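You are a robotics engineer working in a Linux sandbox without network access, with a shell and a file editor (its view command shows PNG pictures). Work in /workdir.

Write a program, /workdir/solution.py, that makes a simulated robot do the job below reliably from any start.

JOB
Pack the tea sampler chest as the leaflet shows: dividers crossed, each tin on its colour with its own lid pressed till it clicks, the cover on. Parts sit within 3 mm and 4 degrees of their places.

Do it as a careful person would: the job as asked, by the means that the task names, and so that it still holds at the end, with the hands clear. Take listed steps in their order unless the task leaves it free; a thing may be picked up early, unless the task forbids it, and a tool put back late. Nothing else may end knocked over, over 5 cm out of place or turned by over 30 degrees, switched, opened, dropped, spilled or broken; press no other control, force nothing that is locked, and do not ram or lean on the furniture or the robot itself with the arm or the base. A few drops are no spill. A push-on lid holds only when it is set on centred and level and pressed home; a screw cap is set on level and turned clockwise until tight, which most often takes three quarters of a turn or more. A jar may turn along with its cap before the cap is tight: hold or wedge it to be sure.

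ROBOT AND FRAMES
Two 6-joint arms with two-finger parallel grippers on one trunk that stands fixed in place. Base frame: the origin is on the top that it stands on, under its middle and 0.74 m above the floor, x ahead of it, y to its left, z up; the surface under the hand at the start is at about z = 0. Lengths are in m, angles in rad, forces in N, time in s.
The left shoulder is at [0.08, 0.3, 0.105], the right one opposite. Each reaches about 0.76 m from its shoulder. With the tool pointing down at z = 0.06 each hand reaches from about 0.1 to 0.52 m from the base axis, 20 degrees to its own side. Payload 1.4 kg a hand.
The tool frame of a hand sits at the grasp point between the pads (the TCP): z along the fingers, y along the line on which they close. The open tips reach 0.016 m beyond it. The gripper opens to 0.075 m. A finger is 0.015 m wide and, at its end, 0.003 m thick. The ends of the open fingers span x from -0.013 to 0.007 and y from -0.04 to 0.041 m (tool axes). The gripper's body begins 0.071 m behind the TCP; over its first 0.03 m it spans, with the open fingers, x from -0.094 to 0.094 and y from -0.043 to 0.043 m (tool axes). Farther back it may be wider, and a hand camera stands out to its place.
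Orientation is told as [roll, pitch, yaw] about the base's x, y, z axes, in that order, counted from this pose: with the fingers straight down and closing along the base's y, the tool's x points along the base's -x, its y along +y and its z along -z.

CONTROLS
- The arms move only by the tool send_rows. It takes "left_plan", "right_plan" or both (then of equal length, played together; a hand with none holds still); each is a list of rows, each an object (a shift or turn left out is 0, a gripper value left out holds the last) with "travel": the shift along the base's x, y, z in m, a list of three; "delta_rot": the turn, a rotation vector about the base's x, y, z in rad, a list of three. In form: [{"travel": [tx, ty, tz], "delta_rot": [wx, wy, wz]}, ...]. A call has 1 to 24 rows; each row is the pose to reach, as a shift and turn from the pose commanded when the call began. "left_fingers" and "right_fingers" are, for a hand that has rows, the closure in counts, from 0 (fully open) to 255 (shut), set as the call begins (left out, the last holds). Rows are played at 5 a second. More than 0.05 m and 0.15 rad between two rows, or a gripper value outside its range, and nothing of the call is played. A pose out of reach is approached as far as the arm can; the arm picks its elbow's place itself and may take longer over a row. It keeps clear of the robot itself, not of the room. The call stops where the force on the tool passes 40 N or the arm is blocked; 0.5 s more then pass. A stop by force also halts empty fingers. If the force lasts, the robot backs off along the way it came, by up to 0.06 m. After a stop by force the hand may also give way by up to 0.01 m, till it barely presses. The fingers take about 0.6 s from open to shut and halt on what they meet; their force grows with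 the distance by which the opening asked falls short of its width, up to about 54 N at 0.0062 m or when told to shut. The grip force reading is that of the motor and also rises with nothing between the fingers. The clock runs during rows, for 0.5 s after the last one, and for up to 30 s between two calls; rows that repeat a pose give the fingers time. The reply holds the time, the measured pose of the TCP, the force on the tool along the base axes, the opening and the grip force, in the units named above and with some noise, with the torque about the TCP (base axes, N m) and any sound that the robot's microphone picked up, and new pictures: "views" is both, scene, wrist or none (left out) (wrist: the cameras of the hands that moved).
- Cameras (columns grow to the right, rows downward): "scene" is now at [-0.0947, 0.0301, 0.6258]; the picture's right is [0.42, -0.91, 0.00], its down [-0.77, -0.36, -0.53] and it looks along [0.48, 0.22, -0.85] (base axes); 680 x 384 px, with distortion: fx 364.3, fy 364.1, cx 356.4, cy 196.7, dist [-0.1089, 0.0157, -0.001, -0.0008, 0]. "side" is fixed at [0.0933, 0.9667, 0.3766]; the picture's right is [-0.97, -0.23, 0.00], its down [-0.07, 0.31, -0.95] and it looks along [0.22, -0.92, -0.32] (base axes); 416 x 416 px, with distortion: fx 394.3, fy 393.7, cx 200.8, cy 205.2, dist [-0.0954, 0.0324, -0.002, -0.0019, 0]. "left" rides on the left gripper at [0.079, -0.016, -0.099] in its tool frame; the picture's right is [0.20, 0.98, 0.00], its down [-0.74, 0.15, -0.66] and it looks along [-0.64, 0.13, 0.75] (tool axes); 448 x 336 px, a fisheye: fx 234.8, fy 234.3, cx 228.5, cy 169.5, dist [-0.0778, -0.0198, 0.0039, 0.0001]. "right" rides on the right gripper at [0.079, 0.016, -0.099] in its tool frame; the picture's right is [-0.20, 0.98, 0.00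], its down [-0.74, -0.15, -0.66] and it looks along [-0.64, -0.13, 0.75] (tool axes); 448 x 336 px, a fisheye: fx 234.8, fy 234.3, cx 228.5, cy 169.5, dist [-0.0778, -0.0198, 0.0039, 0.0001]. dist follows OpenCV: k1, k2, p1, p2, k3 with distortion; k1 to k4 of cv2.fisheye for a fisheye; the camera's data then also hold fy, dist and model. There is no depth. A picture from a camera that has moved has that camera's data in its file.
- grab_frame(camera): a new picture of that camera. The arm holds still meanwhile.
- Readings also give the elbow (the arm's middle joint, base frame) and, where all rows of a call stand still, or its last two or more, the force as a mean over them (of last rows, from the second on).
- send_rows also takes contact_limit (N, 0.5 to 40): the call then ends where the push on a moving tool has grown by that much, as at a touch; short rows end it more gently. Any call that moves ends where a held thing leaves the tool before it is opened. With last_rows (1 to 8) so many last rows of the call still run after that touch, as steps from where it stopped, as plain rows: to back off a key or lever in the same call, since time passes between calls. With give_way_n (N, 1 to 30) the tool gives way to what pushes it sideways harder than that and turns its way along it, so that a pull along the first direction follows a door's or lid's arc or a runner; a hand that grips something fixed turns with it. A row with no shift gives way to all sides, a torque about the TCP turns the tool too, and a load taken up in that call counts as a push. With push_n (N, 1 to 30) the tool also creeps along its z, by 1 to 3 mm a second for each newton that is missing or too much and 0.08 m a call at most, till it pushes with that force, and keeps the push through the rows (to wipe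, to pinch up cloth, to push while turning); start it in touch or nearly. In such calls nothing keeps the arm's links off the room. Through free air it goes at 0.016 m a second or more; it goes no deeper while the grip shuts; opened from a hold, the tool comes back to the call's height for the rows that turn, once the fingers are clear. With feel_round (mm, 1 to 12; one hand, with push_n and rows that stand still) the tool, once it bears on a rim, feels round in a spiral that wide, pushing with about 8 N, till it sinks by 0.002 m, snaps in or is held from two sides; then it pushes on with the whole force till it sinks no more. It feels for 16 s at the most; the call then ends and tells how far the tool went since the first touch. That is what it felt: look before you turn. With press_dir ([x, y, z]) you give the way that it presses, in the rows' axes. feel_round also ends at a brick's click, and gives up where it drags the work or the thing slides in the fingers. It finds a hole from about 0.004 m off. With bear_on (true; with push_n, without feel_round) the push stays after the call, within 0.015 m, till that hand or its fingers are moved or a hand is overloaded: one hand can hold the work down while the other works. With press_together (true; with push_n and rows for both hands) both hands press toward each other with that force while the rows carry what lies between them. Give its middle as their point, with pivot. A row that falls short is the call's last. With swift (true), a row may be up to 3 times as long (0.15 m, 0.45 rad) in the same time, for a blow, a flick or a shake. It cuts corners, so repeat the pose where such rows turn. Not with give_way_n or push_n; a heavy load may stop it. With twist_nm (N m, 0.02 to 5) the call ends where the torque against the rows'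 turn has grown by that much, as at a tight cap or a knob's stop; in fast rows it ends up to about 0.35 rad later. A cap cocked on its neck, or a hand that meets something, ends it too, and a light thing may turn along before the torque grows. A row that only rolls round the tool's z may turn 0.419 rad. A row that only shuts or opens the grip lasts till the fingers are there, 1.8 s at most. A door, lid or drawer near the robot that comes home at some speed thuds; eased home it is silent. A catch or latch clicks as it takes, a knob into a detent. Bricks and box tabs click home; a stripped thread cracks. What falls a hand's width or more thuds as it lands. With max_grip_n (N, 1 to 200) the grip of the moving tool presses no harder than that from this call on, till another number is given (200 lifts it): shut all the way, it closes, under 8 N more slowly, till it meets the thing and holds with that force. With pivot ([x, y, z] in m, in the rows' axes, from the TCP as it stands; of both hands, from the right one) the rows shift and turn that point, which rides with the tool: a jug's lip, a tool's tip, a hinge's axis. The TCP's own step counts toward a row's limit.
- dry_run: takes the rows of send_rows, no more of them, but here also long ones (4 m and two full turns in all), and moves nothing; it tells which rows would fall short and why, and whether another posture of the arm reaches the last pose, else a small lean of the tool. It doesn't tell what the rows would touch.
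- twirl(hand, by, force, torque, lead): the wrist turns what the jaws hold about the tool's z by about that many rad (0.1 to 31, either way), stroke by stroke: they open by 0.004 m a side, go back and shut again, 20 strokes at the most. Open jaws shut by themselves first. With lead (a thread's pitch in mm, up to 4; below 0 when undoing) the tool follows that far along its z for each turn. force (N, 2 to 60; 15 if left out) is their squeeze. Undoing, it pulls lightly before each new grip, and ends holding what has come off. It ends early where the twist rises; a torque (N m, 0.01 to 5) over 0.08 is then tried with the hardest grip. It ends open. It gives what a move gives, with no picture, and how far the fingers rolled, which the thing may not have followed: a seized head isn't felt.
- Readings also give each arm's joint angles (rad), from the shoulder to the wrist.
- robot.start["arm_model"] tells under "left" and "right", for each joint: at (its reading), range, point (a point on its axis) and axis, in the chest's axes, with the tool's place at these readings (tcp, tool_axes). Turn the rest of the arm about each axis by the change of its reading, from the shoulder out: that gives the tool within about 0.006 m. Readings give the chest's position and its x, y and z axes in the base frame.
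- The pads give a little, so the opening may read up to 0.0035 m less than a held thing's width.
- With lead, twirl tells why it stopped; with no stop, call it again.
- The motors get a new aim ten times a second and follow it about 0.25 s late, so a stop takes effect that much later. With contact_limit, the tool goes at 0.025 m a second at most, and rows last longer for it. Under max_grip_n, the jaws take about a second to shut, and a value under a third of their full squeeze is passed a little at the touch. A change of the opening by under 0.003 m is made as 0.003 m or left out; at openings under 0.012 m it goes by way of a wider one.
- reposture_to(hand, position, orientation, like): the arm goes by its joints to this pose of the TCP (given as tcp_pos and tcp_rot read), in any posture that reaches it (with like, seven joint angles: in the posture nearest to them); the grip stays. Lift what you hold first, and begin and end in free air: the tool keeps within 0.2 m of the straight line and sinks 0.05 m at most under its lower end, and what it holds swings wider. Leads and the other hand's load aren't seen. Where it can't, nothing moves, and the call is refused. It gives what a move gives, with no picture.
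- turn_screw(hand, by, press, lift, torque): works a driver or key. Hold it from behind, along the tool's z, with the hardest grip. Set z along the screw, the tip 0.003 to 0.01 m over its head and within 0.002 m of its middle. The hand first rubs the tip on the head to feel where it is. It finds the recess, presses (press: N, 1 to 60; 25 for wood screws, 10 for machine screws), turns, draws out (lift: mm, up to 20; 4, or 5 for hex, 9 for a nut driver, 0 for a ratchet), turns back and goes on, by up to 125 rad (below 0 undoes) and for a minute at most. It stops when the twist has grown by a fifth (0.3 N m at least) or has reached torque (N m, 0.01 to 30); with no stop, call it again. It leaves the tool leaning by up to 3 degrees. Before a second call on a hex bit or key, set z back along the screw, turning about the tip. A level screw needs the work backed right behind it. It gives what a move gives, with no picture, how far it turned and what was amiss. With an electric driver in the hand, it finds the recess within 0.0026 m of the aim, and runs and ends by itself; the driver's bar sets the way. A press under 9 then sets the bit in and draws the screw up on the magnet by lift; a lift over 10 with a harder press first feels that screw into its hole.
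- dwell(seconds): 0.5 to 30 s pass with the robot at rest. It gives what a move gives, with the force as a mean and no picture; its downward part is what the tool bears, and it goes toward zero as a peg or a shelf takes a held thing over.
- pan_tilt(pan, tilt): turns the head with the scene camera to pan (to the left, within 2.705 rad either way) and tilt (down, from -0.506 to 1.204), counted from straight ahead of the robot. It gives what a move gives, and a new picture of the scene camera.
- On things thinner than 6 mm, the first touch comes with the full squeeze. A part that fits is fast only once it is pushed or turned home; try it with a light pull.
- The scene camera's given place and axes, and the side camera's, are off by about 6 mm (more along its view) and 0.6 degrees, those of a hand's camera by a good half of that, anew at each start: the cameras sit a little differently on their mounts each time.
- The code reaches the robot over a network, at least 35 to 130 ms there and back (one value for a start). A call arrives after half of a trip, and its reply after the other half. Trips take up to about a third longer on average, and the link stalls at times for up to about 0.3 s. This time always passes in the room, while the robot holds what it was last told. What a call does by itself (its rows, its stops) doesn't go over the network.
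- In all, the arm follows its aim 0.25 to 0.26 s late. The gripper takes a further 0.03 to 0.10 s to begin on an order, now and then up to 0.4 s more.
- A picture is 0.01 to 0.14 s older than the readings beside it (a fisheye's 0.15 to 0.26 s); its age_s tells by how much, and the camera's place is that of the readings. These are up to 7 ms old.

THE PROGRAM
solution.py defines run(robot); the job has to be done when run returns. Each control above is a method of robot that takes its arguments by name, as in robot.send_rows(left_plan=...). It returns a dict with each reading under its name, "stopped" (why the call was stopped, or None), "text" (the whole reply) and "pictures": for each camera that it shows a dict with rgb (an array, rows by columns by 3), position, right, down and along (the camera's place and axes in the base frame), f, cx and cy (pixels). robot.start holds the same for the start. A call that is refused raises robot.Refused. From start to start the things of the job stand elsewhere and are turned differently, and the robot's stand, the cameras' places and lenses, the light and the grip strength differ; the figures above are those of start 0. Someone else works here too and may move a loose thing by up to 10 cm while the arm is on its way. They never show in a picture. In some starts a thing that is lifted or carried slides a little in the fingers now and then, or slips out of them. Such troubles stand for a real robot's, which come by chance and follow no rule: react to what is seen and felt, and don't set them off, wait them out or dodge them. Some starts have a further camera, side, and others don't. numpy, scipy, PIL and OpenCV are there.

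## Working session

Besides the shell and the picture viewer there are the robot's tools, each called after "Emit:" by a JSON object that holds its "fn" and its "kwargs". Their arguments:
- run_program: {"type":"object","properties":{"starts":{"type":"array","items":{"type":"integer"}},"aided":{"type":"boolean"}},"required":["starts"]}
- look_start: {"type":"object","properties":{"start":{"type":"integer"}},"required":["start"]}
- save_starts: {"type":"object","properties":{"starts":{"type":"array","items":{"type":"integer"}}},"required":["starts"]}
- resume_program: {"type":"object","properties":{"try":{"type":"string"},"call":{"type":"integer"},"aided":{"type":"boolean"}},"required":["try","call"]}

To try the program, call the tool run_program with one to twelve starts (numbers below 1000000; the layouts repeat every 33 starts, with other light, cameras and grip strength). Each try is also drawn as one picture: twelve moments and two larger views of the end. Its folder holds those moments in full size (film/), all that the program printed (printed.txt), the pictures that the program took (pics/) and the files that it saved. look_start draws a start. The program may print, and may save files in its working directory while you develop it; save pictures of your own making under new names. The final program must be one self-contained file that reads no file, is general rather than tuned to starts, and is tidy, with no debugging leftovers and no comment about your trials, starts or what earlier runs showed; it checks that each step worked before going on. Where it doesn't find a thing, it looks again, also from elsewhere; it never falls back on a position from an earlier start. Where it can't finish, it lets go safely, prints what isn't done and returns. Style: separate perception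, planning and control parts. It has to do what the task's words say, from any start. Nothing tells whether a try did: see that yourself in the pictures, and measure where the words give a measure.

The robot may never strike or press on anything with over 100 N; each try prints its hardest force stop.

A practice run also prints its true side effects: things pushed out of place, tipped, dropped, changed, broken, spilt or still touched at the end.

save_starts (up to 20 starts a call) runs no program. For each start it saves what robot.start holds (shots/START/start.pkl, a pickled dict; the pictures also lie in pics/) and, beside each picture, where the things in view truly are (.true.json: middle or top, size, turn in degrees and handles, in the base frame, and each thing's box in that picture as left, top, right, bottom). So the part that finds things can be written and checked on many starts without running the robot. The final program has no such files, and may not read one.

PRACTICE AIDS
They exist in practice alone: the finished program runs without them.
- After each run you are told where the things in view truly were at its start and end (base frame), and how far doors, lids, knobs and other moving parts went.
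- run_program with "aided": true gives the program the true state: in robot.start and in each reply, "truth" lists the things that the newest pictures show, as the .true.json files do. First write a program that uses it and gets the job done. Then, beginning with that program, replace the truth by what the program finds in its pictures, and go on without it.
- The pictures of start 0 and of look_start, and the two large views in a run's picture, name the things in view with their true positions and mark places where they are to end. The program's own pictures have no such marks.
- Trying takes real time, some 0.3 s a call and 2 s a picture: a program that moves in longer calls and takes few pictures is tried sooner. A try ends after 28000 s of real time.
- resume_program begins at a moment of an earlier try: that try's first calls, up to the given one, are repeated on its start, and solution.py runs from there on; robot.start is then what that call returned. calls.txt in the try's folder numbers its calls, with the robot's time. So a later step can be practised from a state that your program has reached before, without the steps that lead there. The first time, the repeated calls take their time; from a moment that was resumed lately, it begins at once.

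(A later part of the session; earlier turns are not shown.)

```bash
cd /workdir; cat src/d_world.py; cat tools/build.py tools/devlog.py tools/ed.py
```

```text
# ======================================================================================
# Perception: the state of the robot and the things
# ======================================================================================

class Limb:
    """One arm as a chain of nodes. Its foot's place and each joint's zero are unknown, and the pictures
    correct them; joints that bear no weight have some play, which trails the way that they last moved."""

    ZERO_SPREAD = np.array([10, 10, 10, 35, 35, 35]) * 1e-3
    PLAY = np.array([2.9, 0, 0, 0, 1.5, 1.5]) * 1e-3
    # In the middle of the arm's range, these errors leave the fingertips where they are read.
    MIDDLE = (0, 0.44, -0.27, -0.17, 0, 0)

    def __init__(self, side, belief):
        self.side, self.belief = side, belief
        self.kinematics, self.nominal = Kinematics(side), Kinematics(side)
        self.foot, self.zeros, self.links = self.kinematics.root, [], []
        belief.reset(self.foot, loose(2, 2, 2))
        for offset, axis, solids, spread in zip(Kinematics.LINKS, Kinematics.AXES, link_solids(), self.ZERO_SPREAD):
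            self.zeros.append(Body("zero", (), offset, self.links[-1] if self.links else self.foot))
            self.links.append(Body("link", solids, None, self.zeros[-1]))
            belief.reset(self.zeros[-1], spread * np.eye(6)[3 + axis])
        belief.tie([self.foot], self.zeros, -self.nominal.jacobian(self.MIDDLE)[:3])
        mount = camera_mount(side)
        self.tool = Body("palm", palm_solids(mount), Kinematics.FLANGE, self.links[-1])
        self.fingers = [Body("finger", finger_solids(sign), None, self.tool) for sign in (1, -1)]
        seat = Body("seat", (), shift(*mount[:3, 3]), self.tool)
        self.camera = Body("camera", (), rigid(mount[:3, :3]), seat)
        belief.reset(seat, loose(3, 3, 3, 0.35, 0.35, 0.35))
        self.read, self.command, self.slack, self.width = None, None, np.zeros(6), OPEN_WIDTH

    def follow(self, reading):
        """Takes over a reading; the farther the arm has moved, the less certain its zeros are."""
        pose = rigid(Rotation.from_euler("xyz", reading[self.side + "_tcp_rot"]).as_matrix(),
                     reading[self.side + "_tcp_pos"]) @ TOOL_DOWN
        joints, sign = reading[self.side + "_joint angles"], SIDES[self.side]
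        angles = np.array([-sign * joints[0], joints[1], joints[3] - np.pi / 2, joints[4] - np.pi / 2,
                           sign * (joints[5] - np.pi / 2), sign * joints[6]])
        solved = self.nominal.solve(pose)
        if solved is not None and np.abs(solved - angles).max() < 0.01:
            angles = solved
        if self.read is None:
            self.read = self.command = angles
        slack = np.clip(self.slack - (angles - self.read), -self.PLAY, self.PLAY)
        doubts = 0.25 * np.abs(slack - self.slack) + min(0.004, 0.012 * norm(angles - self.read))
        self.read, self.slack, self.width = angles, slack, reading[self.side + "_width"]
        for zero, link, axis, angle, doubt in zip(self.zeros, self.links, Kinematics.AXES, angles + slack, doubts):
            link.pose = turn(axis, angle)
            self.belief.blur(zero, np.full(6, doubt))
        for finger, sign in zip(self.fingers, (1, -1)):
            finger.pose = shift(0, sign * self.width / 2)

    def offsets(self):
        return np.array([rotvec(zero.pose)[axis] for zero, axis in zip(self.zeros, Kinematics.AXES)])

    def angles(self):
        """The best estimate of the true joint angles."""
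        return self.read + self.slack + self.offsets()

    def rests(self):
        return np.abs(self.angles() - REST[self.side]).max() < 0.1

    def bodies(self):
        return self.links[:4] + [self.tool] + self.fingers


@dataclass
class View:
    """A picture, the camera that took it, and how well each thing fitted."""
    picture: Picture
    camera: Body
    fits: dict = field(default_factory=dict)

    def confirms(self, thing):
        return self.fits.get(thing, Fit()).accepted

    def doubts(self, thing):
        fit = self.fits.get(thing, Fit())
        return fit.expected >= 50 and not fit.accepted

    def refutes(self, thing):
        return self.doubts(thing) and self.fits[thing].share < (0.6 * thing.kind.plain if thing.parent is None else 0.2)


class World:
    """All that is believed about the robot and the things, and how pictures correct it."""

    def __init__(self, reading):
        self.belief = Belief()
        self.limbs = {side: Limb(side, self.belief) for side in SIDES}
        self.mast = Body("mast", mast_solids())
        self.head_camera = Body("head camera", (), None, Body("head"))
        self.belief.reset(self.head_camera, loose(6, 6, 10, 0.6, 0.6, 0.6))
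        self.things = make_things()
        self.follow(reading)

    def follow(self, reading):
        for limb in self.limbs.values():
            limb.follow(reading)

    def known(self):
        return [thing for thing in self.things.values() if thing.known]

    def missing(self):
        return [thing for thing in self.things.values() if thing.parent is None and (thing.lost or not thing.known)]

    def misses(self, things):
        return any(thing.lost or not thing.known for thing in things)

    def bodies(self):
        return self.known() + [self.mast] + [body for limb in self.limbs.values() for body in limb.bodies()]

    def held(self, side):
        return next((thing for thing in self.things.values() if thing.parent is self.limbs[side].tool), None)

    def load(self, thing):
        """The thing and all that rides on it."""
        return [other for other in self.things.values() if other.rides_on(thing)]

    def put(self, thing, parent, pose, spread):
        """Gives a thing a new parent and pose, with the uncertainty that its kind allows."""
        thing.parent, thing.pose, thing.known, thing.lost = parent, pose, True, False
        self.belief.reset(thing, spread * [1, 1, 1, 1, 1, thing.kind.period > 0])

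    def grasp(self, thing, side, hold):
        """The fingers have closed on a thing, and have centred it between them."""
        tool = self.limbs[side].tool
        pose = squared(thing, inverse(tool.world()) @ thing.world())
        self.put(thing, tool, shift(y=-(pose @ hold @ PAD)[1, 3]) @ pose, loose(1, 1, 0.7, 1, 1, 1))

    def release(self, thing, target):
        """A thing is let go at a target, on which it comes to rest level."""
        support = target.parent.parent
        if thing.kind is DIVIDER:
            pose, spread = np.eye(4), loose(2, 0.4, 0, 1, 0, 0.4) * (support.kind is BLOCK)
        elif thing.kind is LID and support is not None:
            pose, spread = shift(z=LID_PROUD), loose(0, 0, 0.6, 0.5, 0.5)
            self.unsettle(support, loose(0.7, 0.7))
        else:
            resting = shift(*difference(thing.world(), target.world())[:2]) @ target.world()
            pose, spread = inverse(target.world()) @ resting, on_top(loose(1, 1, 0, 0, 0, 1), resting)
        self.put(thing, support, target.parent.pose @ target.pose @ pose, spread)

    def click(self, lid):
        """A lid has clicked home, and hides the steel of its tin."""
        label, neck, _ = lid.parent.solids
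        lid.clicked, label.ends, neck.material = True, lid.solids[0].material, lid.solids[0].material
        self.put(lid, lid.parent, shift(z=LID_SEAT), loose(0, 0, 0.4, 0.3, 0.3))

    def lose(self, thing):
        """A thing has left its support or the hand, and has to be found again."""
        thing.attach(None)
        thing.known, thing.fallen = False, True
        self.belief.reset(thing)

    def observe(self, name, shot):
        """Fits all that is known to a picture, the most telling things first."""
        view = View(Picture(shot), self.limbs[name].camera if name in SIDES else self.head_camera)
        bodies, eye = self.bodies(), view.picture.pose[:3, 3]
        if name not in SIDES:
            self.head_camera.parent.pose = view.picture.pose
            self.belief.blur(self.head_camera, loose(0.5, 0.5, 0.5, 0.05, 0.05, 0.05))
        elif self.held(name) is None and self.limbs[name].width > 0.02:
            fit_edges(view.picture, view.camera, bodies, self.limbs[name].fingers, self.belief)
        things = [thing for thing in self.known() if thing in self.belief.poses() and self._telling(thing, name)]
        things.sort(key=lambda thing: norm(thing.world()[:3, 3] - eye) / thing.size)
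        for thing in things:
            self.unsettle(thing, loose(0.3, 0.3, 0.1, 0.1, 0.1, 0.15))
            view.fits[thing] = fit_edges(view.picture, view.camera, bodies, [thing], self.belief, thing.kind.plain)
        for thing in things:
            if view.doubts(thing):
                self._refit(view, thing)
            thing.lost = view.refutes(thing) or (thing.lost and not view.confirms(thing))
        return view

    def _telling(self, thing, camera):
        """Whether a camera's pictures are fit to place a thing: a lid speaks for its standing tin, the head's
        camera is too far from small held things, and a hand's camera too near to the leaflet."""
        held = any(thing.rides_on(limb.tool) for limb in self.limbs.values())
        if not held and any(other.kind is LID and other.parent is thing for other in self.known()):
            return False
        if camera in SIDES:
            return thing.kind is not LEAFLET
        return thing.kind is COVER or not held

    def unsettle(self, thing, spread):
        """Allows that a thing has shifted by so much. A lid on a tin shifts with the tin, and a held thing
        only along the pads, in whose axes the spread then counts."""
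        if isinstance(thing.parent, Thing) and thing.parent.kind is TIN:
            self.unsettle(thing.parent, spread)
        elif any(thing.parent is limb.tool for limb in self.limbs.values()):
            spins = thing.kind is not DIVIDER
            self.belief.blur(thing, spread * [1, 0, 1, spins, 1, spins], inverse(thing.pose) @ PAD)
        else:
            self.belief.blur(thing, spread)

    def _refit(self, view, thing):
        """Fits a thing again as if it had been pushed; that counts only if it fits much better so."""
        before, least = self.belief.covariance, np.clip(view.fits[thing].share + 0.25, 0.6, 0.8)
        self.unsettle(thing, loose(3, 3, 2, 2, 2, 2))
        view.fits[thing] = fit_edges(view.picture, view.camera, self.bodies(), [thing], self.belief, least)
        if not view.confirms(thing):
            self.belief.covariance = before

    def search(self, view, things):
        """Looks all over a picture for things that stand on the table, if the camera looks down on them."""
        things = [thing for thing in things if view.camera.world()[2, 3] > 1.5 * thing.middle[2] + 0.02]
        table = TableMap(view.picture, view.camera) if things else None
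        for thing in things:
            parts = self.load(thing)
            others = [body for body in self.bodies() if body not in parts]
            pose = self._identify(view, table, thing, parts, others)
            if pose is not None:
                self.put(thing, None, pose, on_top(loose(10, 10, 0, 0, 0, 4), pose))
                for part in parts:
                    part.lost = False
                    if not part.known:
                        self.put(part, part.parent, part.pose, loose(2, 0.4, 0, 1, 0, 0.4))
                view.fits[thing] = fit_edges(view.picture, view.camera, self.bodies(), parts, self.belief, 0.4)

    def _identify(self, view, table, thing, parts, others):
        """The candidate pose whose edges fit best, if any fits."""
        before, best, least = thing.pose, None, 0.95 * thing.kind.plain
        for score, pose in table.candidates(thing, parts, others)[:3]:
            for quarter in (0, 1) if thing.kind is COVER else (0,):
                thing.pose, trial = pose @ turn(2, quarter * np.pi / 2), Belief()
                scale = max(1.0, thing.size / 0.12)
                spread = on_top(loose(5 * scale, 5 * scale, 0, 0, 0, 6), pose)
                trial.reset(thing, spread * [1, 1, 1, 1, 1, thing.kind.period > 0])
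                fit = fit_edges(view.picture, view.camera, others + parts, parts, trial, 0.78 * thing.kind.plain)
                middle = carry(thing.pose, [thing.middle])
                free = all(other.gap(middle)[0] > 0.015 for other in others if other in self.things.values())
                merit = (score + 0.5) * fit.share * min(1.0, fit.found / 50)
                if on_its_side(pose) and not self._orient(view, thing, others + parts):
                    merit = 0.0
                self.note = getattr(self, 'note', []) + [(thing.name, score, fit, merit, thing.pose, free)]  # DEV
                if fit.accepted and free and merit > least:
                    best, least = thing.pose, merit
        thing.pose = before
        return best

    def _orient(self, view, tin, bodies):
        """A lying tin's label looks the same either way round. This turns the tin's mouth to the camera
        if the picture is dark there, else away from it; it returns False if the picture cannot tell."""
        camera, (label, _, mouth) = view.camera.world(), tin.solids
        reverse = shift(z=label.low + label.high) @ turn(0, np.pi)
        facing = unit(carry(inverse(tin.pose), camera[:3, 3]) - tin.middle)[2]
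        tin.pose = tin.pose @ reverse if facing < 0 else tin.pose
        points = carry(inverse(camera) @ tin.pose, np.vstack([mouth.wire * [0.3, 0.3, 1], mouth.wire * [0.7, 0.7, 1]]))
        pixels = view.picture.project(points)
        clear = view.picture.shows(pixels) & (cast_rays(bodies, camera, unit(points))[0] > norm(points) - 5 * MM)
        dark = np.mean(view.picture.tones(view.picture.sample(pixels[None]))[..., 2] < -0.7)
        tin.pose = tin.pose @ reverse if dark < 0.5 else tin.pose
        return abs(facing) > 0.25 and clear.mean() > 0.8 and abs(dark - 0.5) > 0.25


import glob,sys,re
def source(dev=True):
    s=''.join(open(f).read() for f in sorted(glob.glob('/workdir/src/[a-y]_*.py')))
    if not dev: s=''.join(l for l in s.splitlines(True) if '# DEV' not in l)
    return s.rstrip()+'\n'+('\n\n'+open('/workdir/tools/devlog.py').read() if dev else '')
if __name__=='__main__':
    mode=sys.argv[1] if len(sys.argv)>1 else 'dev'
    if mode=='final': open('/workdir/solution.py','w').write(source(False))
    else: open('/workdir/solution.py','w').write(source()+''.join('\n\n'+open(f).read() for f in sys.argv[1:]))
import pickle, time, traceback
np.set_printoptions(precision=1, suppress=True, linewidth=170)
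LOG = {'looks': [], 'calls': [], 'lines': []}
def say(*a):
    s = ' '.join(str(x) for x in a); LOG['lines'].append('[%d/%d] ' % (len(LOG['calls']), len(LOG['looks'])) + s)
def nodes_of(W):
    N = dict(W.things); N['hc'] = W.head_camera; N['head'] = W.head_camera.parent
    for h, l in W.limbs.items():
        for i in range(6): N[f'{h}z{i}'] = l.zeros[i]; N[f'{h}l{i}'] = l.links[i]
        N[h + 'foot'] = l.foot; N[h + 'tool'] = l.tool; N[h + 'seat'] = l.camera.parent; N[h + 'f0'], N[h + 'f1'] = l.fingers
    return N
def snapshot(W):
    N = nodes_of(W); name = {id(v): k for k, v in N.items()}
    return dict(nodes={k: (v.pose.copy(), name.get(id(v.parent)), {a: b for a, b in vars(v).items() if isinstance(b, (bool, int))}) for k, v in N.items()},
                co=[(name[id(n)], int(a)) for n, a in W.belief.coordinates], cov=W.belief.covariance.copy(),
                limbs={h: (l.read, l.slack, l.width, l.command) for h, l in W.limbs.items()})
def restore(W, S):
    N = nodes_of(W)
    for k, (p, par, flags) in S['nodes'].items():
        N[k].pose = p; N[k].parent = N[par] if par else None; vars(N[k]).update(flags)
    for t in W.things.values():
        if t.clicked and t.parent is not None: p = t.pose; W.click(t); t.pose = p
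    W.belief.coordinates = [(N[n], a) for n, a in S['co']]; W.belief.covariance = S['cov']
    for h, l in W.limbs.items(): l.read, l.slack, l.width, l.command = (S["limbs"][h] + (S["limbs"][h][0],))[:4]
    return W
class Recorder:
    def __init__(s, robot): s.robot = robot; s.start = robot.start; s.Refused = robot.Refused; LOG['start'] = robot.start
    def __getattr__(s, name):
        def call(**kw):
            r = getattr(s.robot, name)(**kw); LOG['calls'].append((name, kw, r))
            extra = [l for l in r['text'].split('\n') if l and not l.startswith(('left_', 'right_', 'chest ', 'head pan', 't:', 'truth', 'stops so far')) and 'joints allow' not in l]
            if extra and name != 'dry_run': say('      TEXT', ' | '.join(extra)[:400])
            return r
        return call
def short(n): return ''.join(w[0] for w in n.split()) if ' ' in n else n[:3]
TN = {'sampler chest': 'chest', 'chest cover': 'cover', 'divider block': 'block'}
def true_name(n): return TN.get(n, n.replace(' tea tin', ' tin').replace(' tin lid', ' lid'))
def compare(W, name):
    r = LOG['calls'][-1][2] if LOG['calls'] else LOG['start']
    T = {true_name(t['name']): t for t in r.get('truth', [])} if isinstance(r.get('truth'), list) else {true_name(t['name']): t for t in (r.get('truth') or {}).get('things', [])}
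    if not T or name == 'scene' and len(r['pictures']) > 1: return
    LOG.setdefault('T', {}).update(T)
    def err(n):
        t = W.things[n]; mid = {DIVIDER: .0165, TIN: .029, LID: .0075, COVER: .0345, CHEST: .021, BLOCK: .01}[t.kind]
        return (carry(t.world(), [0, 0, mid]) - LOG['T'][n]['centre']) / MM
    if 'chest' not in LOG['T'] or not W.things['chest'].known: return
    out = []
    for n in T:
        t = W.things.get(n)
        if t is None or not t.known or t.kind is LEAFLET: continue
        e = err(n) - err('chest') * (n != 'chest')
        if t.parent in [l.tool for l in W.limbs.values()] or norm(e) > 9 or T[n].get('tilt', 0) > 2:
            out.append('%s %s yaw %.0f tilt %.0f/%s' % (short(n), e, wrap(yaw_of(t.world()) - T[n]['yaw'] * DEG, t.kind.period) / DEG if t.kind.period else 0, lean_of(t.world()) / DEG, T[n].get('tilt')))
    if out: say('      truth', ' | '.join(out))
def hook():
    plain = World.observe
    def observe(W, name, shot, *a, **k):
        before = snapshot(W); v = plain(W, name, shot, *a, **k)
        LOG['looks'].append((name, shot, before, len(LOG['calls']), snapshot(W)))
        say('      look', name, ' '.join('%s%s%d/%d' % (short(t.name), '=' if f.accepted else '!', f.found, f.expected) for t, f in v.fits.items() if f.expected))
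        compare(W, name)
        return v
    World.observe = observe
    return plain
_run = run
def run(robot):
    plain = hook(); t0 = time.process_time()
    try: _run(Recorder(robot))
    except Exception: say(traceback.format_exc()); print(traceback.format_exc()[-600:])
    World.observe = plain; verdict(robot)
    open('notes.txt', 'w').write('\n'.join(LOG['lines']) + '\n'); pickle.dump(LOG, open('log.pkl', 'wb'))
    print('calls', len(LOG['calls']), 'looks', len(LOG['looks']), 'cpu %.0f' % (time.process_time() - t0), 't', LOG['calls'][-1][2].get('t'))
def verdict(robot):
    r = robot.grab_frame(camera='scene'); tr = r.get('truth'); tr = tr if isinstance(tr, list) else (tr or {}).get('things', [])
    T = {true_name(t['name']): t for t in tr}
    if 'chest' not in T: return
    C = upright(*T['chest']['centre'][:2], 0, T['chest']['yaw'] * DEG); out = []
    for c in COLOURS:
        t = T.get(c + ' lid') or T.get(c + ' tin')
        if t: out.append('%s %.1f' % (c[0], norm(carry(inverse(C), t['centre'])[:2] / MM - SPOTS[c])))
    print('tins off', *out)
def sub(f,a,b):
    f='/workdir/src/'+{'a':'a_geometry','b':'b_models','c':'c_vision','d':'d_world','e':'e_planning','f':'f_control','g':'g_task'}[f]+'.py'
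    s=open(f).read(); assert s.count(a)==1,(f,a,s.count(a)); open(f,'w').write(s.replace(a,b))
def cut(f,a,b,new):
    f='/workdir/src/'+{'a':'a_geometry','b':'b_models','c':'c_vision','d':'d_world','e':'e_planning','f':'f_control','g':'g_task'}[f]+'.py'
    s=open(f).read(); assert s.count(a)==1,(f,a,s.count(a)); i=s.index(a); j=s.index(b,i+len(a)) if b else len(s); open(f,'w').write(s[:i]+new+s[j:])
```

```bash
cd /workdir; cat src/c_vision.py
```

```text
# ======================================================================================
# Perception: pictures, colours and the fitting of models to edges
# ======================================================================================

# Log colours against the table top: red over green, blue over green, brightness; then how
# widely the hue and the brightness stray.
MATERIALS = {
    "table": (0.0, 0.0, -0.1, 0.05, 0.35), "hidden": (0.0, 0.0, -1.0, 0.3, 1.0),
    "finger": (0.02, 0.02, -0.95, 0.06, 0.4), "paper": (0.04, -0.04, 0.25, 0.06, 0.3),
    "red": (0.95, -0.11, -0.7, 0.07, 0.4), "yellow": (0.26, -1.18, -0.4, 0.07, 0.4),
    "green": (-0.52, -0.46, -0.7, 0.08, 0.4), "blue": (-0.44, 0.47, -0.6, 0.08, 0.4),
    "red label": (0.7, -0.09, -0.68, 0.08, 0.55), "yellow label": (0.24, -0.92, -0.55, 0.08, 0.55),
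    "green label": (-0.38, -0.34, -0.75, 0.09, 0.55), "blue label": (-0.3, 0.37, -0.65, 0.09, 0.55),
    "wood": (0.41, -0.31, -0.85, 0.06, 0.5), "floor": (0.43, -0.36, -0.85, 0.06, 0.45),
    "block": (0.28, -0.36, -0.6, 0.06, 0.4), "pale": (0.2, -0.37, -0.3, 0.06, 0.4),
    "dark": (0.23, -0.16, -1.1, 0.1, 0.55), "brass": (0.29, -1.05, -0.8, 0.1, 0.6),
    "glass": (0.0, 0.01, -0.4, 0.08, 0.35), "steel": (0.03, -0.04, -0.2, 0.1, 0.5),
    "tea": (0.12, -0.04, -0.98, 0.07, 0.35), "print": (0.26, -0.23, -0.65, 0.07, 0.6),
}
MATERIAL_INDEX = {name: index for index, name in enumerate(MATERIALS)}
MATERIAL_TABLE = np.array(list(MATERIALS.values()), np.float32)
TABLE, HIDDEN = MATERIAL_INDEX["table"], MATERIAL_INDEX["hidden"]


def likeness(tones, material):
    """How well log colours suit a material (an index, or one per colour), from 0 to 1."""
    u, v, light, hue_spread, light_spread = np.moveaxis(MATERIAL_TABLE[material], -1, 0)
    strength = np.hypot(u, v)
    cos, sin = np.cos(np.arctan2(v, u)), np.sin(np.arctan2(v, u))
    along = np.arcsinh((tones[..., 0] * cos + tones[..., 1] * sin) / 0.12) - np.arcsinh(strength / 0.12)
    along = along * np.hypot(0.12, strength) / (hue_spread + 0.27 * strength)
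    across = (tones[..., 1] * cos - tones[..., 0] * sin) / (hue_spread + 0.04 * strength)
    misfit = along ** 2 + across ** 2 + ((tones[..., 2] - light) / light_spread) ** 2
    return (1 + misfit / 8) ** -4


class Picture:
    """One camera picture with its lens, its stated pose and its white balance."""

    def __init__(self, shot):
        self.rgb = np.asarray(shot["rgb"], np.float32)
        self.focal = np.array([shot["f"], shot.get("fy", shot["f"])])
        self.centre = np.array([shot["cx"], shot["cy"]])
        self.dist = np.r_[shot.get("dist", []), np.zeros(5)][:5]
        self.fisheye = shot.get("model") == "fisheye"
        axes = np.array([shot["right"], shot["down"], shot["along"]], float).T
        self.pose = rigid(Rotation.from_matrix(axes).as_matrix(), shot["position"])
        logs = np.log(self.rgb[::3, ::3].reshape(-1, 3) + 6)
        logs = logs[logs.mean(1) > np.percentile(logs.mean(1), 35)]
        casts = logs - logs.mean(1, keepdims=True)
        cast = np.zeros(3)
        for width in (0.15, 0.08, 0.05):
            grey = np.abs(casts - cast).max(1) < width
            cast = np.median(casts[grey], 0) if grey.any() else cast
        self.white = (cast + np.percentile(logs[grey].mean(1) if grey.any() else logs, 35)).astype(np.float32)

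    def tones(self, rgb):
        logs = np.log(np.maximum(rgb, 0) + 6) - self.white
        return np.stack([logs[..., 0] - logs[..., 1], logs[..., 2] - logs[..., 1], logs.mean(-1)], -1)

    def project(self, points):
        """Pixels of points that are given in the camera's frame."""
        k = self.dist
        if self.fisheye:
            radius = norm(points[..., :2]) + 1e-12
            angle = np.minimum(np.arctan2(radius, points[..., 2]), 1.6)
            square = angle ** 2
            scale = angle * (1 + square * (k[0] + square * (k[1] + square * (k[2] + square * k[3])))) / radius
            return points[..., :2] * scale[..., None] * self.focal + self.centre
        flat = points[..., :2] / np.maximum(points[..., 2:], 1e-3)
        x, y, square = flat[..., 0], flat[..., 1], np.minimum((flat ** 2).sum(-1), 2.5)
        skew = np.stack([2 * k[2] * x * y + k[3] * (square + 2 * x * x),
                         2 * k[3] * x * y + k[2] * (square + 2 * y * y)], -1) * (square < 2.5)[..., None]
        scale = 1 + square * (k[0] + square * (k[1] + square * k[4]))
        return (flat * scale[..., None] + skew) * self.focal + self.centre

    def shows(self, pixels, border=3):
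        height, width = self.rgb.shape[:2]
        inside = ((pixels > border) & (pixels < [width - 1 - border, height - 1 - border])).all(-1)
        if self.fisheye:
            inside &= norm(pixels - self.centre) < 0.95 * self.focal[0] - border
        return inside

    def sample(self, pixels, image=None):
        pixels = pixels.astype(np.float32)
        return cv2.remap(self.rgb if image is None else image, pixels[..., 0], pixels[..., 1],
                         cv2.INTER_LINEAR, borderMode=cv2.BORDER_REPLICATE)


def cast_rays(bodies, camera, rays):
    """For rays in the camera's frame: the distance, material, body, solid and upward part of
    the normal of the first thing that each meets."""
    count = len(rays)
    depth, material = np.full(count, np.inf), np.full(count, TABLE)
    owner, part, facing_up = np.full(count, -1), np.full(count, -1), np.ones(count)
    for index, body in enumerate(bodies):
        world = body.world()
        view = inverse(world) @ camera
        eye, local = view[:3, 3], rays @ view[:3, :3].T
        offset = body.middle - eye
        near = np.flatnonzero(offset @ offset - np.maximum(local @ offset, 0) ** 2 < body.size ** 2)
        for number, solid in enumerate(body.solids if len(near) else ()):
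            reach, normals = solid.hit(eye, local[near])
            first = reach < depth[near]
            chosen, normals = near[first], normals[first]
            depth[chosen], owner[chosen], part[chosen] = reach[first], index, number
            material[chosen] = np.where(abs(normals[:, 2]) > 0.9, MATERIAL_INDEX[solid.ends], MATERIAL_INDEX[solid.material])
            facing_up[chosen] = normals @ world[2, :3]
    return depth, material, owner, part, facing_up


class Outline:
    """The edges of some bodies that a camera should see, with the materials on both their sides."""

    SIDE_STEP = 1.6

    def __init__(self, picture, camera, bodies, wanted):
        self.picture, self.camera, self.bodies = picture, camera, bodies
        rows = []
        for body in wanted:
            view = inverse(camera.world()) @ body.world()
            for number, solid in enumerate(body.solids):
                points, tangents = solid.edges(inverse(view)[:3, 3])
                rows.append(np.c_[carry(view, points), tangents @ view[:3, :3].T,
                                  np.tile([bodies.index(body), number], (len(points), 1))])
        rows = np.vstack(rows)
        across = np.cross(unit(rows[:, :3]), rows[:, 3:6])
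        keep = picture.shows(picture.project(rows[:, :3]), 4) & (rows[:, 2] > 0.01) & (norm(across) > 0.25)
        points, across, owner, part = rows[keep, :3], unit(across[keep]), *rows[keep, 6:].T.astype(int)
        rays, distance = unit(points), norm(points)
        step = across * self.SIDE_STEP / picture.focal[0]
        cast = cast_rays(bodies, camera.world(), unit(np.vstack([rays - step, rays + step, rays])))
        depth, material, met, met_part, facing_up = (np.reshape(values, (3, -1)) for values in cast)
        own = (met[:2] == owner) & (met_part[:2] == part)
        covered = (depth[:2] < distance - 4 * MM) & (met[:2] != owner)
        contrast = norm((MATERIAL_TABLE[material[0], :3] - MATERIAL_TABLE[material[1], :3]) * [1, 1, 0.5])
        brighter = np.where(contrast < 0.15, np.round(facing_up[1] - facing_up[0]), 0)
        crease = (brighter != 0) & own.all(0) & (material[0] == MATERIAL_INDEX["wood"])
        keep = ((depth[2] > distance - 1.2 * MM) & own.any(0) & ~covered.any(0)
                & (material[:2] != HIDDEN).all(0) & ((contrast >= 0.15) | crease))
        self.points, self.owner = points[keep], owner[keep]
        self.material, self.brighter, self.behind = material[:2, keep], brighter[keep], (met[:2] != owner)[:, keep]
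        self.bleed = np.clip(2 * (MATERIAL_TABLE[self.material[0], 2] - MATERIAL_TABLE[self.material[1], 2]), -1, 1)
        self.plainness = np.clip(contrast[keep] / 0.55, 0.5, 1) ** 2
        self.pixels = picture.project(self.points)
        slopes = np.stack([picture.project(self.points + 1e-5 * axis) - self.pixels for axis in np.eye(3)], -1) / 1e-5
        along = unit(np.einsum("nij,nj->ni", slopes, np.cross(across[keep], rays[keep])))
        self.normals = np.c_[along[:, 1], -along[:, 0]]
        self.normals *= np.sign(np.einsum("ni,nij,nj->n", self.normals, slopes, across[keep]))[:, None]
        self.pull = np.einsum("ni,nij->nj", self.normals, slopes)

    def jacobian(self, coordinates):
        """How many pixels each edge point moves along its normal for each (node, axis)."""
        twists, eye = {}, inverse(self.camera.world())
        for node in {node for node, _ in coordinates}:
            moves = np.array([body.rides_on(node) for body in self.bodies])[self.owner] * 1.0 - self.camera.rides_on(node)
            twists[node] = np.zeros((len(self.points), 6))
            if moves.any():
                frame = eye @ node.world()
                lever = np.cross(self.points - frame[:3, 3], self.pull)
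                twists[node] = moves[:, None] * np.c_[self.pull @ frame[:3, :3], lever @ frame[:3, :3]]
        return np.stack([twists[node][:, axis] for node, axis in coordinates], 1)

    def search(self, reach):
        """Offsets along the normals, and how much each looks like the expected edge."""
        offsets = np.arange(-reach - 3, reach + 3.01, 0.5)
        line = self.pixels[:, None] + self.normals[:, None] * offsets[:, None]
        along = np.c_[-self.normals[:, 1], self.normals[:, 0]][:, None]
        profile = np.mean([self.picture.sample(line + k * along) for k in (-1, 0, 1)], axis=0)
        slope = norm(gaussian_filter1d(profile, 1.2, axis=1, order=1))
        smooth = self.picture.tones(uniform_filter1d(profile, 3, axis=1))
        sides = smooth[:, 2:-10], smooth[:, 10:-2]
        own = [likeness(sides[k], self.material[k][:, None]) for k in (0, 1)]
        swapped = [likeness(sides[k], self.material[1 - k][:, None]) for k in (0, 1)]
        for k in (0, 1):
            unlike = 0.3 * (1 - swapped[k] / (own[1 - k] + 1e-6))
            own[k] = np.where(self.behind[k][:, None], np.maximum(own[k], unlike), own[k])
        fit = np.sqrt(own[0] * own[1])
        told = own[0] * own[1] / (own[0] * own[1] + own[0] * swapped[1] + swapped[0] * own[1] + 1e-9)
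        shading = np.clip((sides[1][..., 2] - sides[0][..., 2]) * self.brighter[:, None] / 0.3, 0, 1)
        change = norm(sides[1] - sides[0])
        match = np.sqrt(fit) * np.where(self.brighter[:, None] != 0, 0.7 * shading, np.clip(2.5 * told - 0.7, 0, 1))
        left, middle, right = slope[:, 5:-7], slope[:, 6:-6], slope[:, 7:-5]
        peak = (middle >= left) & (middle > right) & self.picture.shows(line[:, 6:-6])
        fine = 0.25 * (right - left) / np.maximum(2 * middle - left - right, 1e-6)
        score = peak * match * np.clip(change / 0.25, 0, 1) * middle / maximum_filter1d(middle, 7, axis=1).clip(1e-6)
        return offsets[6:-6] + peak * fine, score


def on_top(spread, pose):
    """A spread along the axes of a level top, as it is along those of a thing that rests there."""
    return spread[[2, 1, 0, 5, 4, 3]] if on_its_side(pose) else spread


def loose(x=0.0, y=0.0, z=0.0, roll=0.0, pitch=0.0, yaw=0.0):
    """Standard deviations along a node's own axes, given in millimetres and degrees."""
    return np.r_[np.array([x, y, z]) * MM, np.array([roll, pitch, yaw]) * DEG]


class Belief:
    """One joint Gaussian over the errors of all poses that are not exactly known."""

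    def __init__(self):
        self.coordinates = []
        self.covariance = np.zeros((0, 0))

    def reset(self, node, spread=np.zeros(6)):
        """Forgets what was known of the node's pose and gives it a new uncertainty."""
        keep = [index for index, (owner, _) in enumerate(self.coordinates) if owner is not node]
        axes = np.flatnonzero(spread)
        self.coordinates = [self.coordinates[index] for index in keep] + [(node, axis) for axis in axes]
        self.covariance = block_diag(self.covariance[np.ix_(keep, keep)], np.diag(spread[axes] ** 2))

    def blur(self, node, spread, frame=np.eye(4)):
        """Adds uncertainty along and about the axes of a frame that rides on the node."""
        axes, lever = frame[:3, :3], np.cross(frame[:3, 3], frame[:3, :3].T).T
        twists = np.block([[axes, lever], [0 * axes, axes]]) * spread
        growth = np.array([twists[axis] * (owner is node) for owner, axis in self.coordinates])
        self.covariance = self.covariance + growth @ growth.T

    def tie(self, followers, leaders, slopes):
        """Makes the errors of some nodes follow those of others."""
        rows, columns = ([owner in nodes for owner, _ in self.coordinates] for nodes in (followers, leaders))
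        mixing = np.eye(len(self.coordinates))
        mixing[np.ix_(rows, columns)] = slopes
        self.covariance = mixing @ self.covariance @ mixing.T

    def poses(self):
        return {node: node.pose for node, _ in self.coordinates}

    def move(self, origins, errors):
        twists = {node: np.zeros(6) for node in origins}
        for (node, axis), error in zip(self.coordinates, errors):
            twists[node][axis] = error
        for node, twist in twists.items():
            node.pose = origins[node] @ from_twist(twist)


@dataclass
class Fit:
    """How many edge points of a body were expected in a picture, and how many were found;
    faint edges count for less."""
    expected: float = 0.0
    found: float = 0.0
    accepted: bool = False

    @property
    def share(self):
        return self.found / max(self.expected, 1)


def best_guess(slopes, score):
    """A coarse search, over the likely errors, for the best match of all edge points."""
    generator = np.random.default_rng(0)
    chosen = generator.permutation(len(score))[:350]
    axes = np.linalg.svd(slopes[chosen], full_matrices=False)[2][:6]
    slopes, score = slopes[chosen] @ axes.T, score[chosen]
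    size, middle = len(axes), score.shape[1] // 2
    mean, spread = np.zeros(size), 1.3 * np.eye(size)
    for blur in (7, 5, 4, 3, 2.5, 2):
        soft = gaussian_filter1d(maximum_filter1d(score, 3, axis=1), blur, axis=1, mode="constant") * blur
        soft = np.pad(np.minimum(soft, 1.2), ((0, 0), (1, 1)))
        steps = mean + generator.standard_normal((700, size)) @ spread.T
        steps[0], steps[1] = 0, mean
        index = np.clip(np.rint(2 * steps @ slopes.T).astype(int) + middle + 1, 0, soft.shape[1] - 1)
        merit = soft[np.arange(len(soft)), index].mean(1) - 0.004 * (steps ** 2).sum(1)
        elite = steps[np.argsort(-merit)[:40]]
        mean = elite[:15].mean(0)
        spread = np.linalg.cholesky(np.atleast_2d(np.cov(elite.T)) + 1e-5 * np.eye(size))
    return mean @ axes


def fit_edges(picture, camera, bodies, wanted, belief, least_share=0.6):
    """Corrects the belief so that the edges of the wanted bodies lie on the picture's; if too
    few of them are found there, everything stays as it was."""
    origins, root = belief.poses(), np.linalg.cholesky(belief.covariance)
    state, fit = np.zeros(len(root)), Fit()
    for stage in range(3):
        outline = Outline(picture, camera, bodies, wanted)
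        count = len(outline.points)
        if count < 20:
            belief.move(origins, 0 * state)
            return Fit()
        slopes = outline.jacobian(belief.coordinates) @ root
        reach = (int(np.clip(3.5 * norm(slopes).mean() + 2, 4, 30)), 4, 3)[stage]
        offsets, score = outline.search(reach)
        step = np.r_[best_guess(slopes, score) if reach > 4 else 0 * state, 0]
        # One more unknown: blur lets the bright side of each edge bleed into the dark one.
        slopes, state, rows = np.c_[slopes, 0.35 * outline.bleed], np.r_[state, 0], np.arange(count)
        for width in (2.5, 2.0, 1.5, 1.2, 1.0) if stage < 2 else (1.5, 1.0, 0.8, 0.7, 0.7):
            misses = offsets - (slopes @ step)[:, None]
            merit = score / (1 + (misses / width) ** 2) ** 2
            best = merit.argmax(1)
            weight, miss = merit[rows, best] * min(1.5, 200 / count), misses[rows, best]
            information = slopes.T @ (slopes * weight[:, None]) + np.eye(len(state))
            step = step + np.linalg.solve(information, slopes.T @ (weight * miss) - state - step)
        state = (state + step)[:-1]
        belief.move(origins, root @ state)
    matched = (score[rows, best] > 0.15) & (np.abs(miss) < 1.0)
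    fit.expected, fit.found = outline.plainness.sum(), outline.plainness[matched].sum()
    fit.accepted = fit.share >= least_share and norm(state) < 6
    fit.debug, fit.strain = (outline, matched, miss, weight), norm(state)  # DEV
    if fit.accepted:
        belief.covariance = root @ np.linalg.inv(information)[:-1, :-1] @ root.T
    else:
        belief.move(origins, 0 * state)
    return fit


class TableMap:
    """A picture laid flat on the table top, in which things are sought by their colours."""

    CELL, CORNER, SHAPE = 3 * MM, np.array([-0.15, -0.81]), (480, 540)

    def __init__(self, picture, camera):
        self.camera = camera.world()
        self.rays = self._rays(np.indices(self.SHAPE).transpose(1, 2, 0))
        pixels = picture.project(self.rays)
        self.seen = picture.shows(pixels) & (self.rays[..., 2] > 0.1)
        self.tones = picture.tones(picture.sample(pixels))
        self.layers = {}

    def _rays(self, cells):
        spots = cells * self.CELL + self.CORNER
        return unit(carry(inverse(self.camera), np.concatenate([spots, 0 * spots[..., :1]], -1)))

    def _layer(self, material, width=1):
        if (material, width) not in self.layers:
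            layer = (likeness(self.tones, material) * self.seen).astype(np.float32)
            self.layers[material, width] = cv2.blur(layer, (width, width))
        return self.layers[material, width]

    def _seeds(self, thing, known, count):
        """Cells where much of the thing's main colour lies that no known body accounts for."""
        evidence = self._layer(MATERIAL_INDEX[thing.solids[0].material])
        cells = evidence > 0.2
        cells[cells] = cast_rays(known, self.camera, self.rays[cells])[2] < 0
        width = int(1.2 * thing.size / self.CELL)
        evidence = cv2.blur(evidence * cells, (width, width))
        seeds = []
        while len(seeds) < count and evidence.max() > 0.012:
            seeds.append(np.array(np.unravel_index(evidence.argmax(), self.SHAPE)))
            cv2.circle(evidence, seeds[-1][::-1].tolist(), int(0.9 * width), 0, -1)
        return seeds

    def _match(self, thing, parts, seed, posture, period):
        """The score and pose of the best match of the thing's colours near a seed."""
        generator = np.random.default_rng(0)
        stride = max(1, int(thing.size / 16 / self.CELL))
        eye, shrink = self.camera[:3, 3], 1 - thing.middle[2] / self.camera[2, 3]
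        centre = eye[:2] + (seed * self.CELL + self.CORNER - eye[:2]) * shrink
        half = int((thing.size + norm(centre - eye[:2]) / eye[2] * thing.middle[2]) / shrink / self.CELL / stride) + 2
        cells = seed + (np.indices((2 * half + 1,) * 2).reshape(2, -1).T - half) * stride
        rays, slides = self._rays(cells), (np.indices((25, 25)).reshape(2, -1).T - 12) * stride
        best = 0.0, None
        for yaw in np.arange(0, period + 1e-3, 10 * DEG):
            thing.pose = upright(*centre, 0, yaw) @ posture
            depth, material = cast_rays(parts, self.camera, rays)[:2]
            shown = (material != TABLE) & (material != HIDDEN)
            if shown.sum() <= 4 * (material == HIDDEN).sum():
                continue
            near = cv2.dilate(shown.reshape(2 * half + 1, -1).astype(np.uint8), np.ones((5, 5), np.uint8)).ravel() > 0
            gain = np.where(shown, eye[2] / -(rays @ self.camera[2, :3] * depth), 1 / shrink)
            score, total = 0, 0
            for index in np.unique(material[shown]):
                unlike = near & (likeness(MATERIAL_TABLE[:, :3], index) < 0.3)[material]
                weight = (material == index).sum() ** 0.4
                total += weight
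                for sign, mask in ((1, material == index), (-1, unlike)):
                    chosen = generator.permutation(np.flatnonzero(mask))[:70]
                    if len(chosen):
                        spots = (cells[chosen] + slides[:, None] * gain[chosen, None]).astype(np.float32)
                        values = cv2.remap(self._layer(index, stride), spots[..., 1], spots[..., 0], cv2.INTER_NEAREST)
                        score = score + sign * weight * values.mean(1)
            if score.max() / total > best[0]:
                best = score.max() / total, upright(*(centre + slides[score.argmax()] * self.CELL), 0, yaw) @ posture
        return best

    def candidates(self, thing, parts, known):
        """Likely poses of a thing, with the parts that ride on it, the best first."""
        pose = thing.pose
        seeds = self._seeds(thing, known, 3 if thing.kind.period else 6)
        matches = [self._match(thing, parts, seed, *posture) for seed in seeds for posture in thing.postures()]
        thing.pose = pose
        return sorted((match for match in matches if match[0] > 0.1), key=lambda match: -match[0])
```

```bash
cd /workdir; ls runs | tail -8; grep -v ' home \| look \|truth\|lower\| aim \| set ' runs/042_start284/notes.txt | cut -c1-210 | tail -120
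```

```text
041_start112
041_start113
042_start218
042_start251
042_start284
042_start317
042_start350
042_start383
[5/2]   survey []
[5/2] dark divider left 50 11.1 seat [28.  -0.  24.6] 0 0
[8/2]       resync [  2.4 -20.2  43.5 -22.9   1.3  -4.3]
[14/6]   grip miss [ 0.4 -0.7 -2.8  0.2  0.1  0.3]
[30/11]   down [-0.3  0.3 -0.3 -0.2  0.1 -0.1]
[34/12]   left [0. 0. 0. 0. 0. 0.] False
[34/12] pale divider left 55 26.7 seat [28.  -0.  24.9] 0 0
[43/16]   grip miss [-0.5 -0.7  1.2  0.4 -0.  -0.1]
[58/21]   down [-0.3  0.2  0.5  0.1 -0.3 -0.2]
[62/22]   left [ 0.  0.  0.  0.  0. -0.] False
[62/22] red tin right 40 6.0 seat [ 0.  0. 42.] 0 0
[75/26]   grip miss [-0.2  0.3 -1.  -0.2  0.1  0. ]
[124/35]   down [ 2.5  1.9  0.2  0.8 -0.  -0.2]
[128/36]   left [-2.5  0.4  0.   0.   0.   0. ] False
[128/36] red tin right 40 8.7 seat [ 0.  0. 42.] 0 0
[136/40]   grip miss [-0.9 -0.4 -0.8 -0.1  0.2 -0.1]
[157/46]   down [ 0.2  0.8  0.6 -0.  -0.2  0.1]
[161/47]   left [-0.3  0.7  0.   0.   0.   0. ] False
[161/47] yellow tin right 30 3.8 seat [ 0.  0. 42.] 0 0
[169/51]   grip miss [ 1.1 -0.5 -0.4 -0.1 -0.   0.3]
[187/57]   down [ 0.3  0.6  2.2  0.1 -0.4  0.2]
[191/58]   left [-0.3  0.3  0.   0.   0.  -0. ] False
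[191/58] green tin left 30 5.2 seat [ 0.  0. 42.] 0 0
[203/62]   grip miss [-0.   0.5  1.2  0.2  0.1  0.2]
[221/68]   down [-0.2 -0.2  2.  -0.2  0.1 -0.2]
[225/69]   left [-0.8  0.3  0.   0.   0.  -0. ] False
[225/69] blue tin left 30 3.9 seat [ 0.  0. 42.] 0 0
[233/73]   grip miss [-0.4 -0.4  0.1 -0.  -0.4 -0.2]
[256/80]   down [ 0.6  0.7  0.2  0.   0.2 -0.3]
[260/81]   left [-0.8  0.9  0.   0.   0.   0. ] False
[260/81] red lid left 40 3.6 seat [0.  0.  6.5] 0 0
[269/85]   grip miss [ 0.3 -0.9 -0.8 -0.3 -0.  -0. ]
[274/86]       resync [  0.7 -27.7  57.7 -27.6  -2.9  -2. ]
[304/92]   down [-0.3 -0.7  0.5 -0.1 -0.2 -0.1]
[308/93]   left [-0.  -0.   0.8 -0.   0.  -0. ] False
[321/94]   push 8 [0.4, 0.0, 5.3] [ 0.3  0.4 15.2]
[322/94]   push 12 [1.0, 1.5, 13.6] [-1.4  0.8 12.5]
[323/94]   push 16 [0.0, 1.1, 16.0] [-2.5  0.9 10.5]
[324/94]       TEXT stopped in row 3 (right hand): the arm was blocked (hand on something outside); the commanded pose is now the measured one
[324/94] SETBACK The red lid stopped in row 3 (right hand): the arm was blocked (hand on something outside); the commanded pose is now the measured one
[328/94]       resync [ 52.3  16.6 -36.2 -27.  -25.8 -41.9]
[343/95]   push 8 [0.6, -0.3, 8.6] [ 3.9 -3.9 16.5]
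[344/95]       TEXT stopped in row 3 (left hand): the arm was blocked (hand on something outside); the commanded pose is now the measured one
[344/95] SETBACK The red lid stopped in row 3 (left hand): the arm was blocked (hand on something outside); the commanded pose is now the measured one
[361/96]   push 8 [0.9, 0.9, 6.8] [ 0.5  0.2 16.7]
[362/96]   push 12 [1.7, 0.8, 12.5] [-1.6  0.4 14.1]
[363/96]   push 16 [-0.6, -0.1, 16.6] [-2.1  0.7 11.9]
[364/96]       TEXT stopped in row 3 (right hand): the arm was blocked (hand on something outside); the commanded pose is now the measured one
[364/96] SETBACK The red lid stopped in row 3 (right hand): the arm was blocked (hand on something outside); the commanded pose is now the measured one
[368/96]       resync [ 45.3  20.6 -49.2 -12.8 -22.5 -33. ]
[371/96]       resync [ -4.6  16.6 -42.2  -4.5   5.5  12. ]
[377/97]   push 8 [-1.0, 0.7, 7.1] [ 1.8 -1.6 16.4]
[378/97]   push 12 [1.0, -1.9, 14.8] [ 0.7  0.8 14. ]
[379/97]       TEXT stopped in row 3 (left hand): the arm was blocked (hand on something outside); the commanded pose is now the measured one
[379/97] SETBACK The red lid stopped in row 3 (left hand): the arm was blocked (hand on something outside); the commanded pose is now the measured one
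[386/97]       resync [  4.9 -13.5  43.7 -24.6  -2.2  -3.5]
[392/98]   push 8 [0.1, 0.3, 8.0] [ 0.5  0.4 15.2]
[393/98]   push 12 [-0.2, -0.7, 12.4] [-1.5  0.4 12.5]
[394/98]   push 16 [-0.1, -0.7, 16.4] [-2.4  0.4 10.8]
[395/98]       TEXT heard: snap | stopped in row 3 (right hand): the arm was blocked (hand on something outside); the commanded pose is now the measured one
[395/98] SETBACK The red lid stopped in row 3 (right hand): the arm was blocked (hand on something outside); the commanded pose is now the measured one
[397/98] yellow lid right 20 1.5 seat [-0.   0.   6.5] 0 0
[414/102]   grip miss [-0.7 -2.2  1.5 -0.6  0.4 -0.2]
[419/103]       resync [ -2.5  22.2 -40.1  32.   -1.7   0.5]
[428/107]   down [-0.2 -0.2  0.7 -0.1  0.1  0. ]
[432/108]   left [ 0.   0.   1.4 -0.2  0.1 -0. ] False
[440/109]   push 8 [0.7, 0.9, 8.0] [ 0.3  0.5 15.3]
[441/109]   push 12 [-0.6, -0.1, 12.2] [-0.5  0.4 13.2]
[442/109]       TEXT heard: snap
[445/110]   pressed True [-0.9 -0.   0. ] [ 0.  -0.  47.7]
[445/110] green lid left 30 1.9 seat [0.  0.  6.5] 0 0
[450/110]       resync [ 10.3  19.5 -50.2  -8.5 -10.5  -6.1]
[460/114]   grip miss [-1.1  1.   0.2  0.1  0.1  0.2]
[465/115]       resync [ -2.  -18.   40.2 -25.8  -4.7   2.3]
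[472/119]   down [-0.1 -0.3  0.3 -0.2 -0.   0.1]
[476/120]   left [ 0.   0.   1.  -0.   0.2 -0. ] False
[483/121]   push 8 [-3.2, 1.3, 6.7] [-0.7  0.3 16.5]
[484/121]       TEXT heard: snap
[487/122]   pressed True [-1.7  0.4  0. ] [-0.   0.  47.7]
[487/122] blue lid left 20 1.5 seat [0.  0.  6.5] 0 0
[495/126]   grip miss [ 0.6 -0.5 -0.5 -0.4 -0.2  0.1]
[511/131]   down [ 0.6 -0.2  0.3 -0.3 -0.3 -0.2]
[515/132]   left [ 0.   0.   1.2  0.1  0.2 -0. ] False
[522/133]   push 8 [0.8, -1.0, 8.2] [ 0.2  0.  15.6]
[523/133]       TEXT heard: snap
[526/134]   pressed True [-1.4  1.1  0. ] [ 0.  -0.  47.6]
[526/134] cover right 68 21.5 spot [ 2. -0. 64.] 0 0
[537/138]   grip miss [ 0.3  0.9  3.   0.  -0.5  0.2]
[549/145]   down [-1.5 -1.1 -0.5 -0.8  0.2  0. ]
[553/147]   left [-1.4 -1.1  0.   0.   0.   0.5] False
[553/147] cover right 30 2.7 seat [-0.  0. 60.] 0 0
[563/151]   grip miss [ 0.  -0.1 -1.  -0.   0.2  0. ]
[578/157]       resync [ -0.6  10.9 -40.4  21.1  -0.7   0.7]
[579/157]       resync [  0.7   1.3  41.7 -20.1  -0.    0.7]
[585/159]   down [-0.2 -1.1 -2.3 -0.3  0.2 -0.3]
[589/161]   left [ 0.  -0.2  0.   0.   0.  -0.1] False
[589/161] SETBACK The red tin no arm can move it
[589/161] SETBACK The red tin no arm can move it
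[589/161] SETBACK The red tin no arm can move it
[589/161] SETBACK The red tin no arm can move it
[589/161] SETBACK The red tin no arm can move it
[589/161] SETBACK The red tin no arm can move it
[589/161] SETBACK The red tin no arm can move it
[589/161] SETBACK The red tin no arm can move it
```

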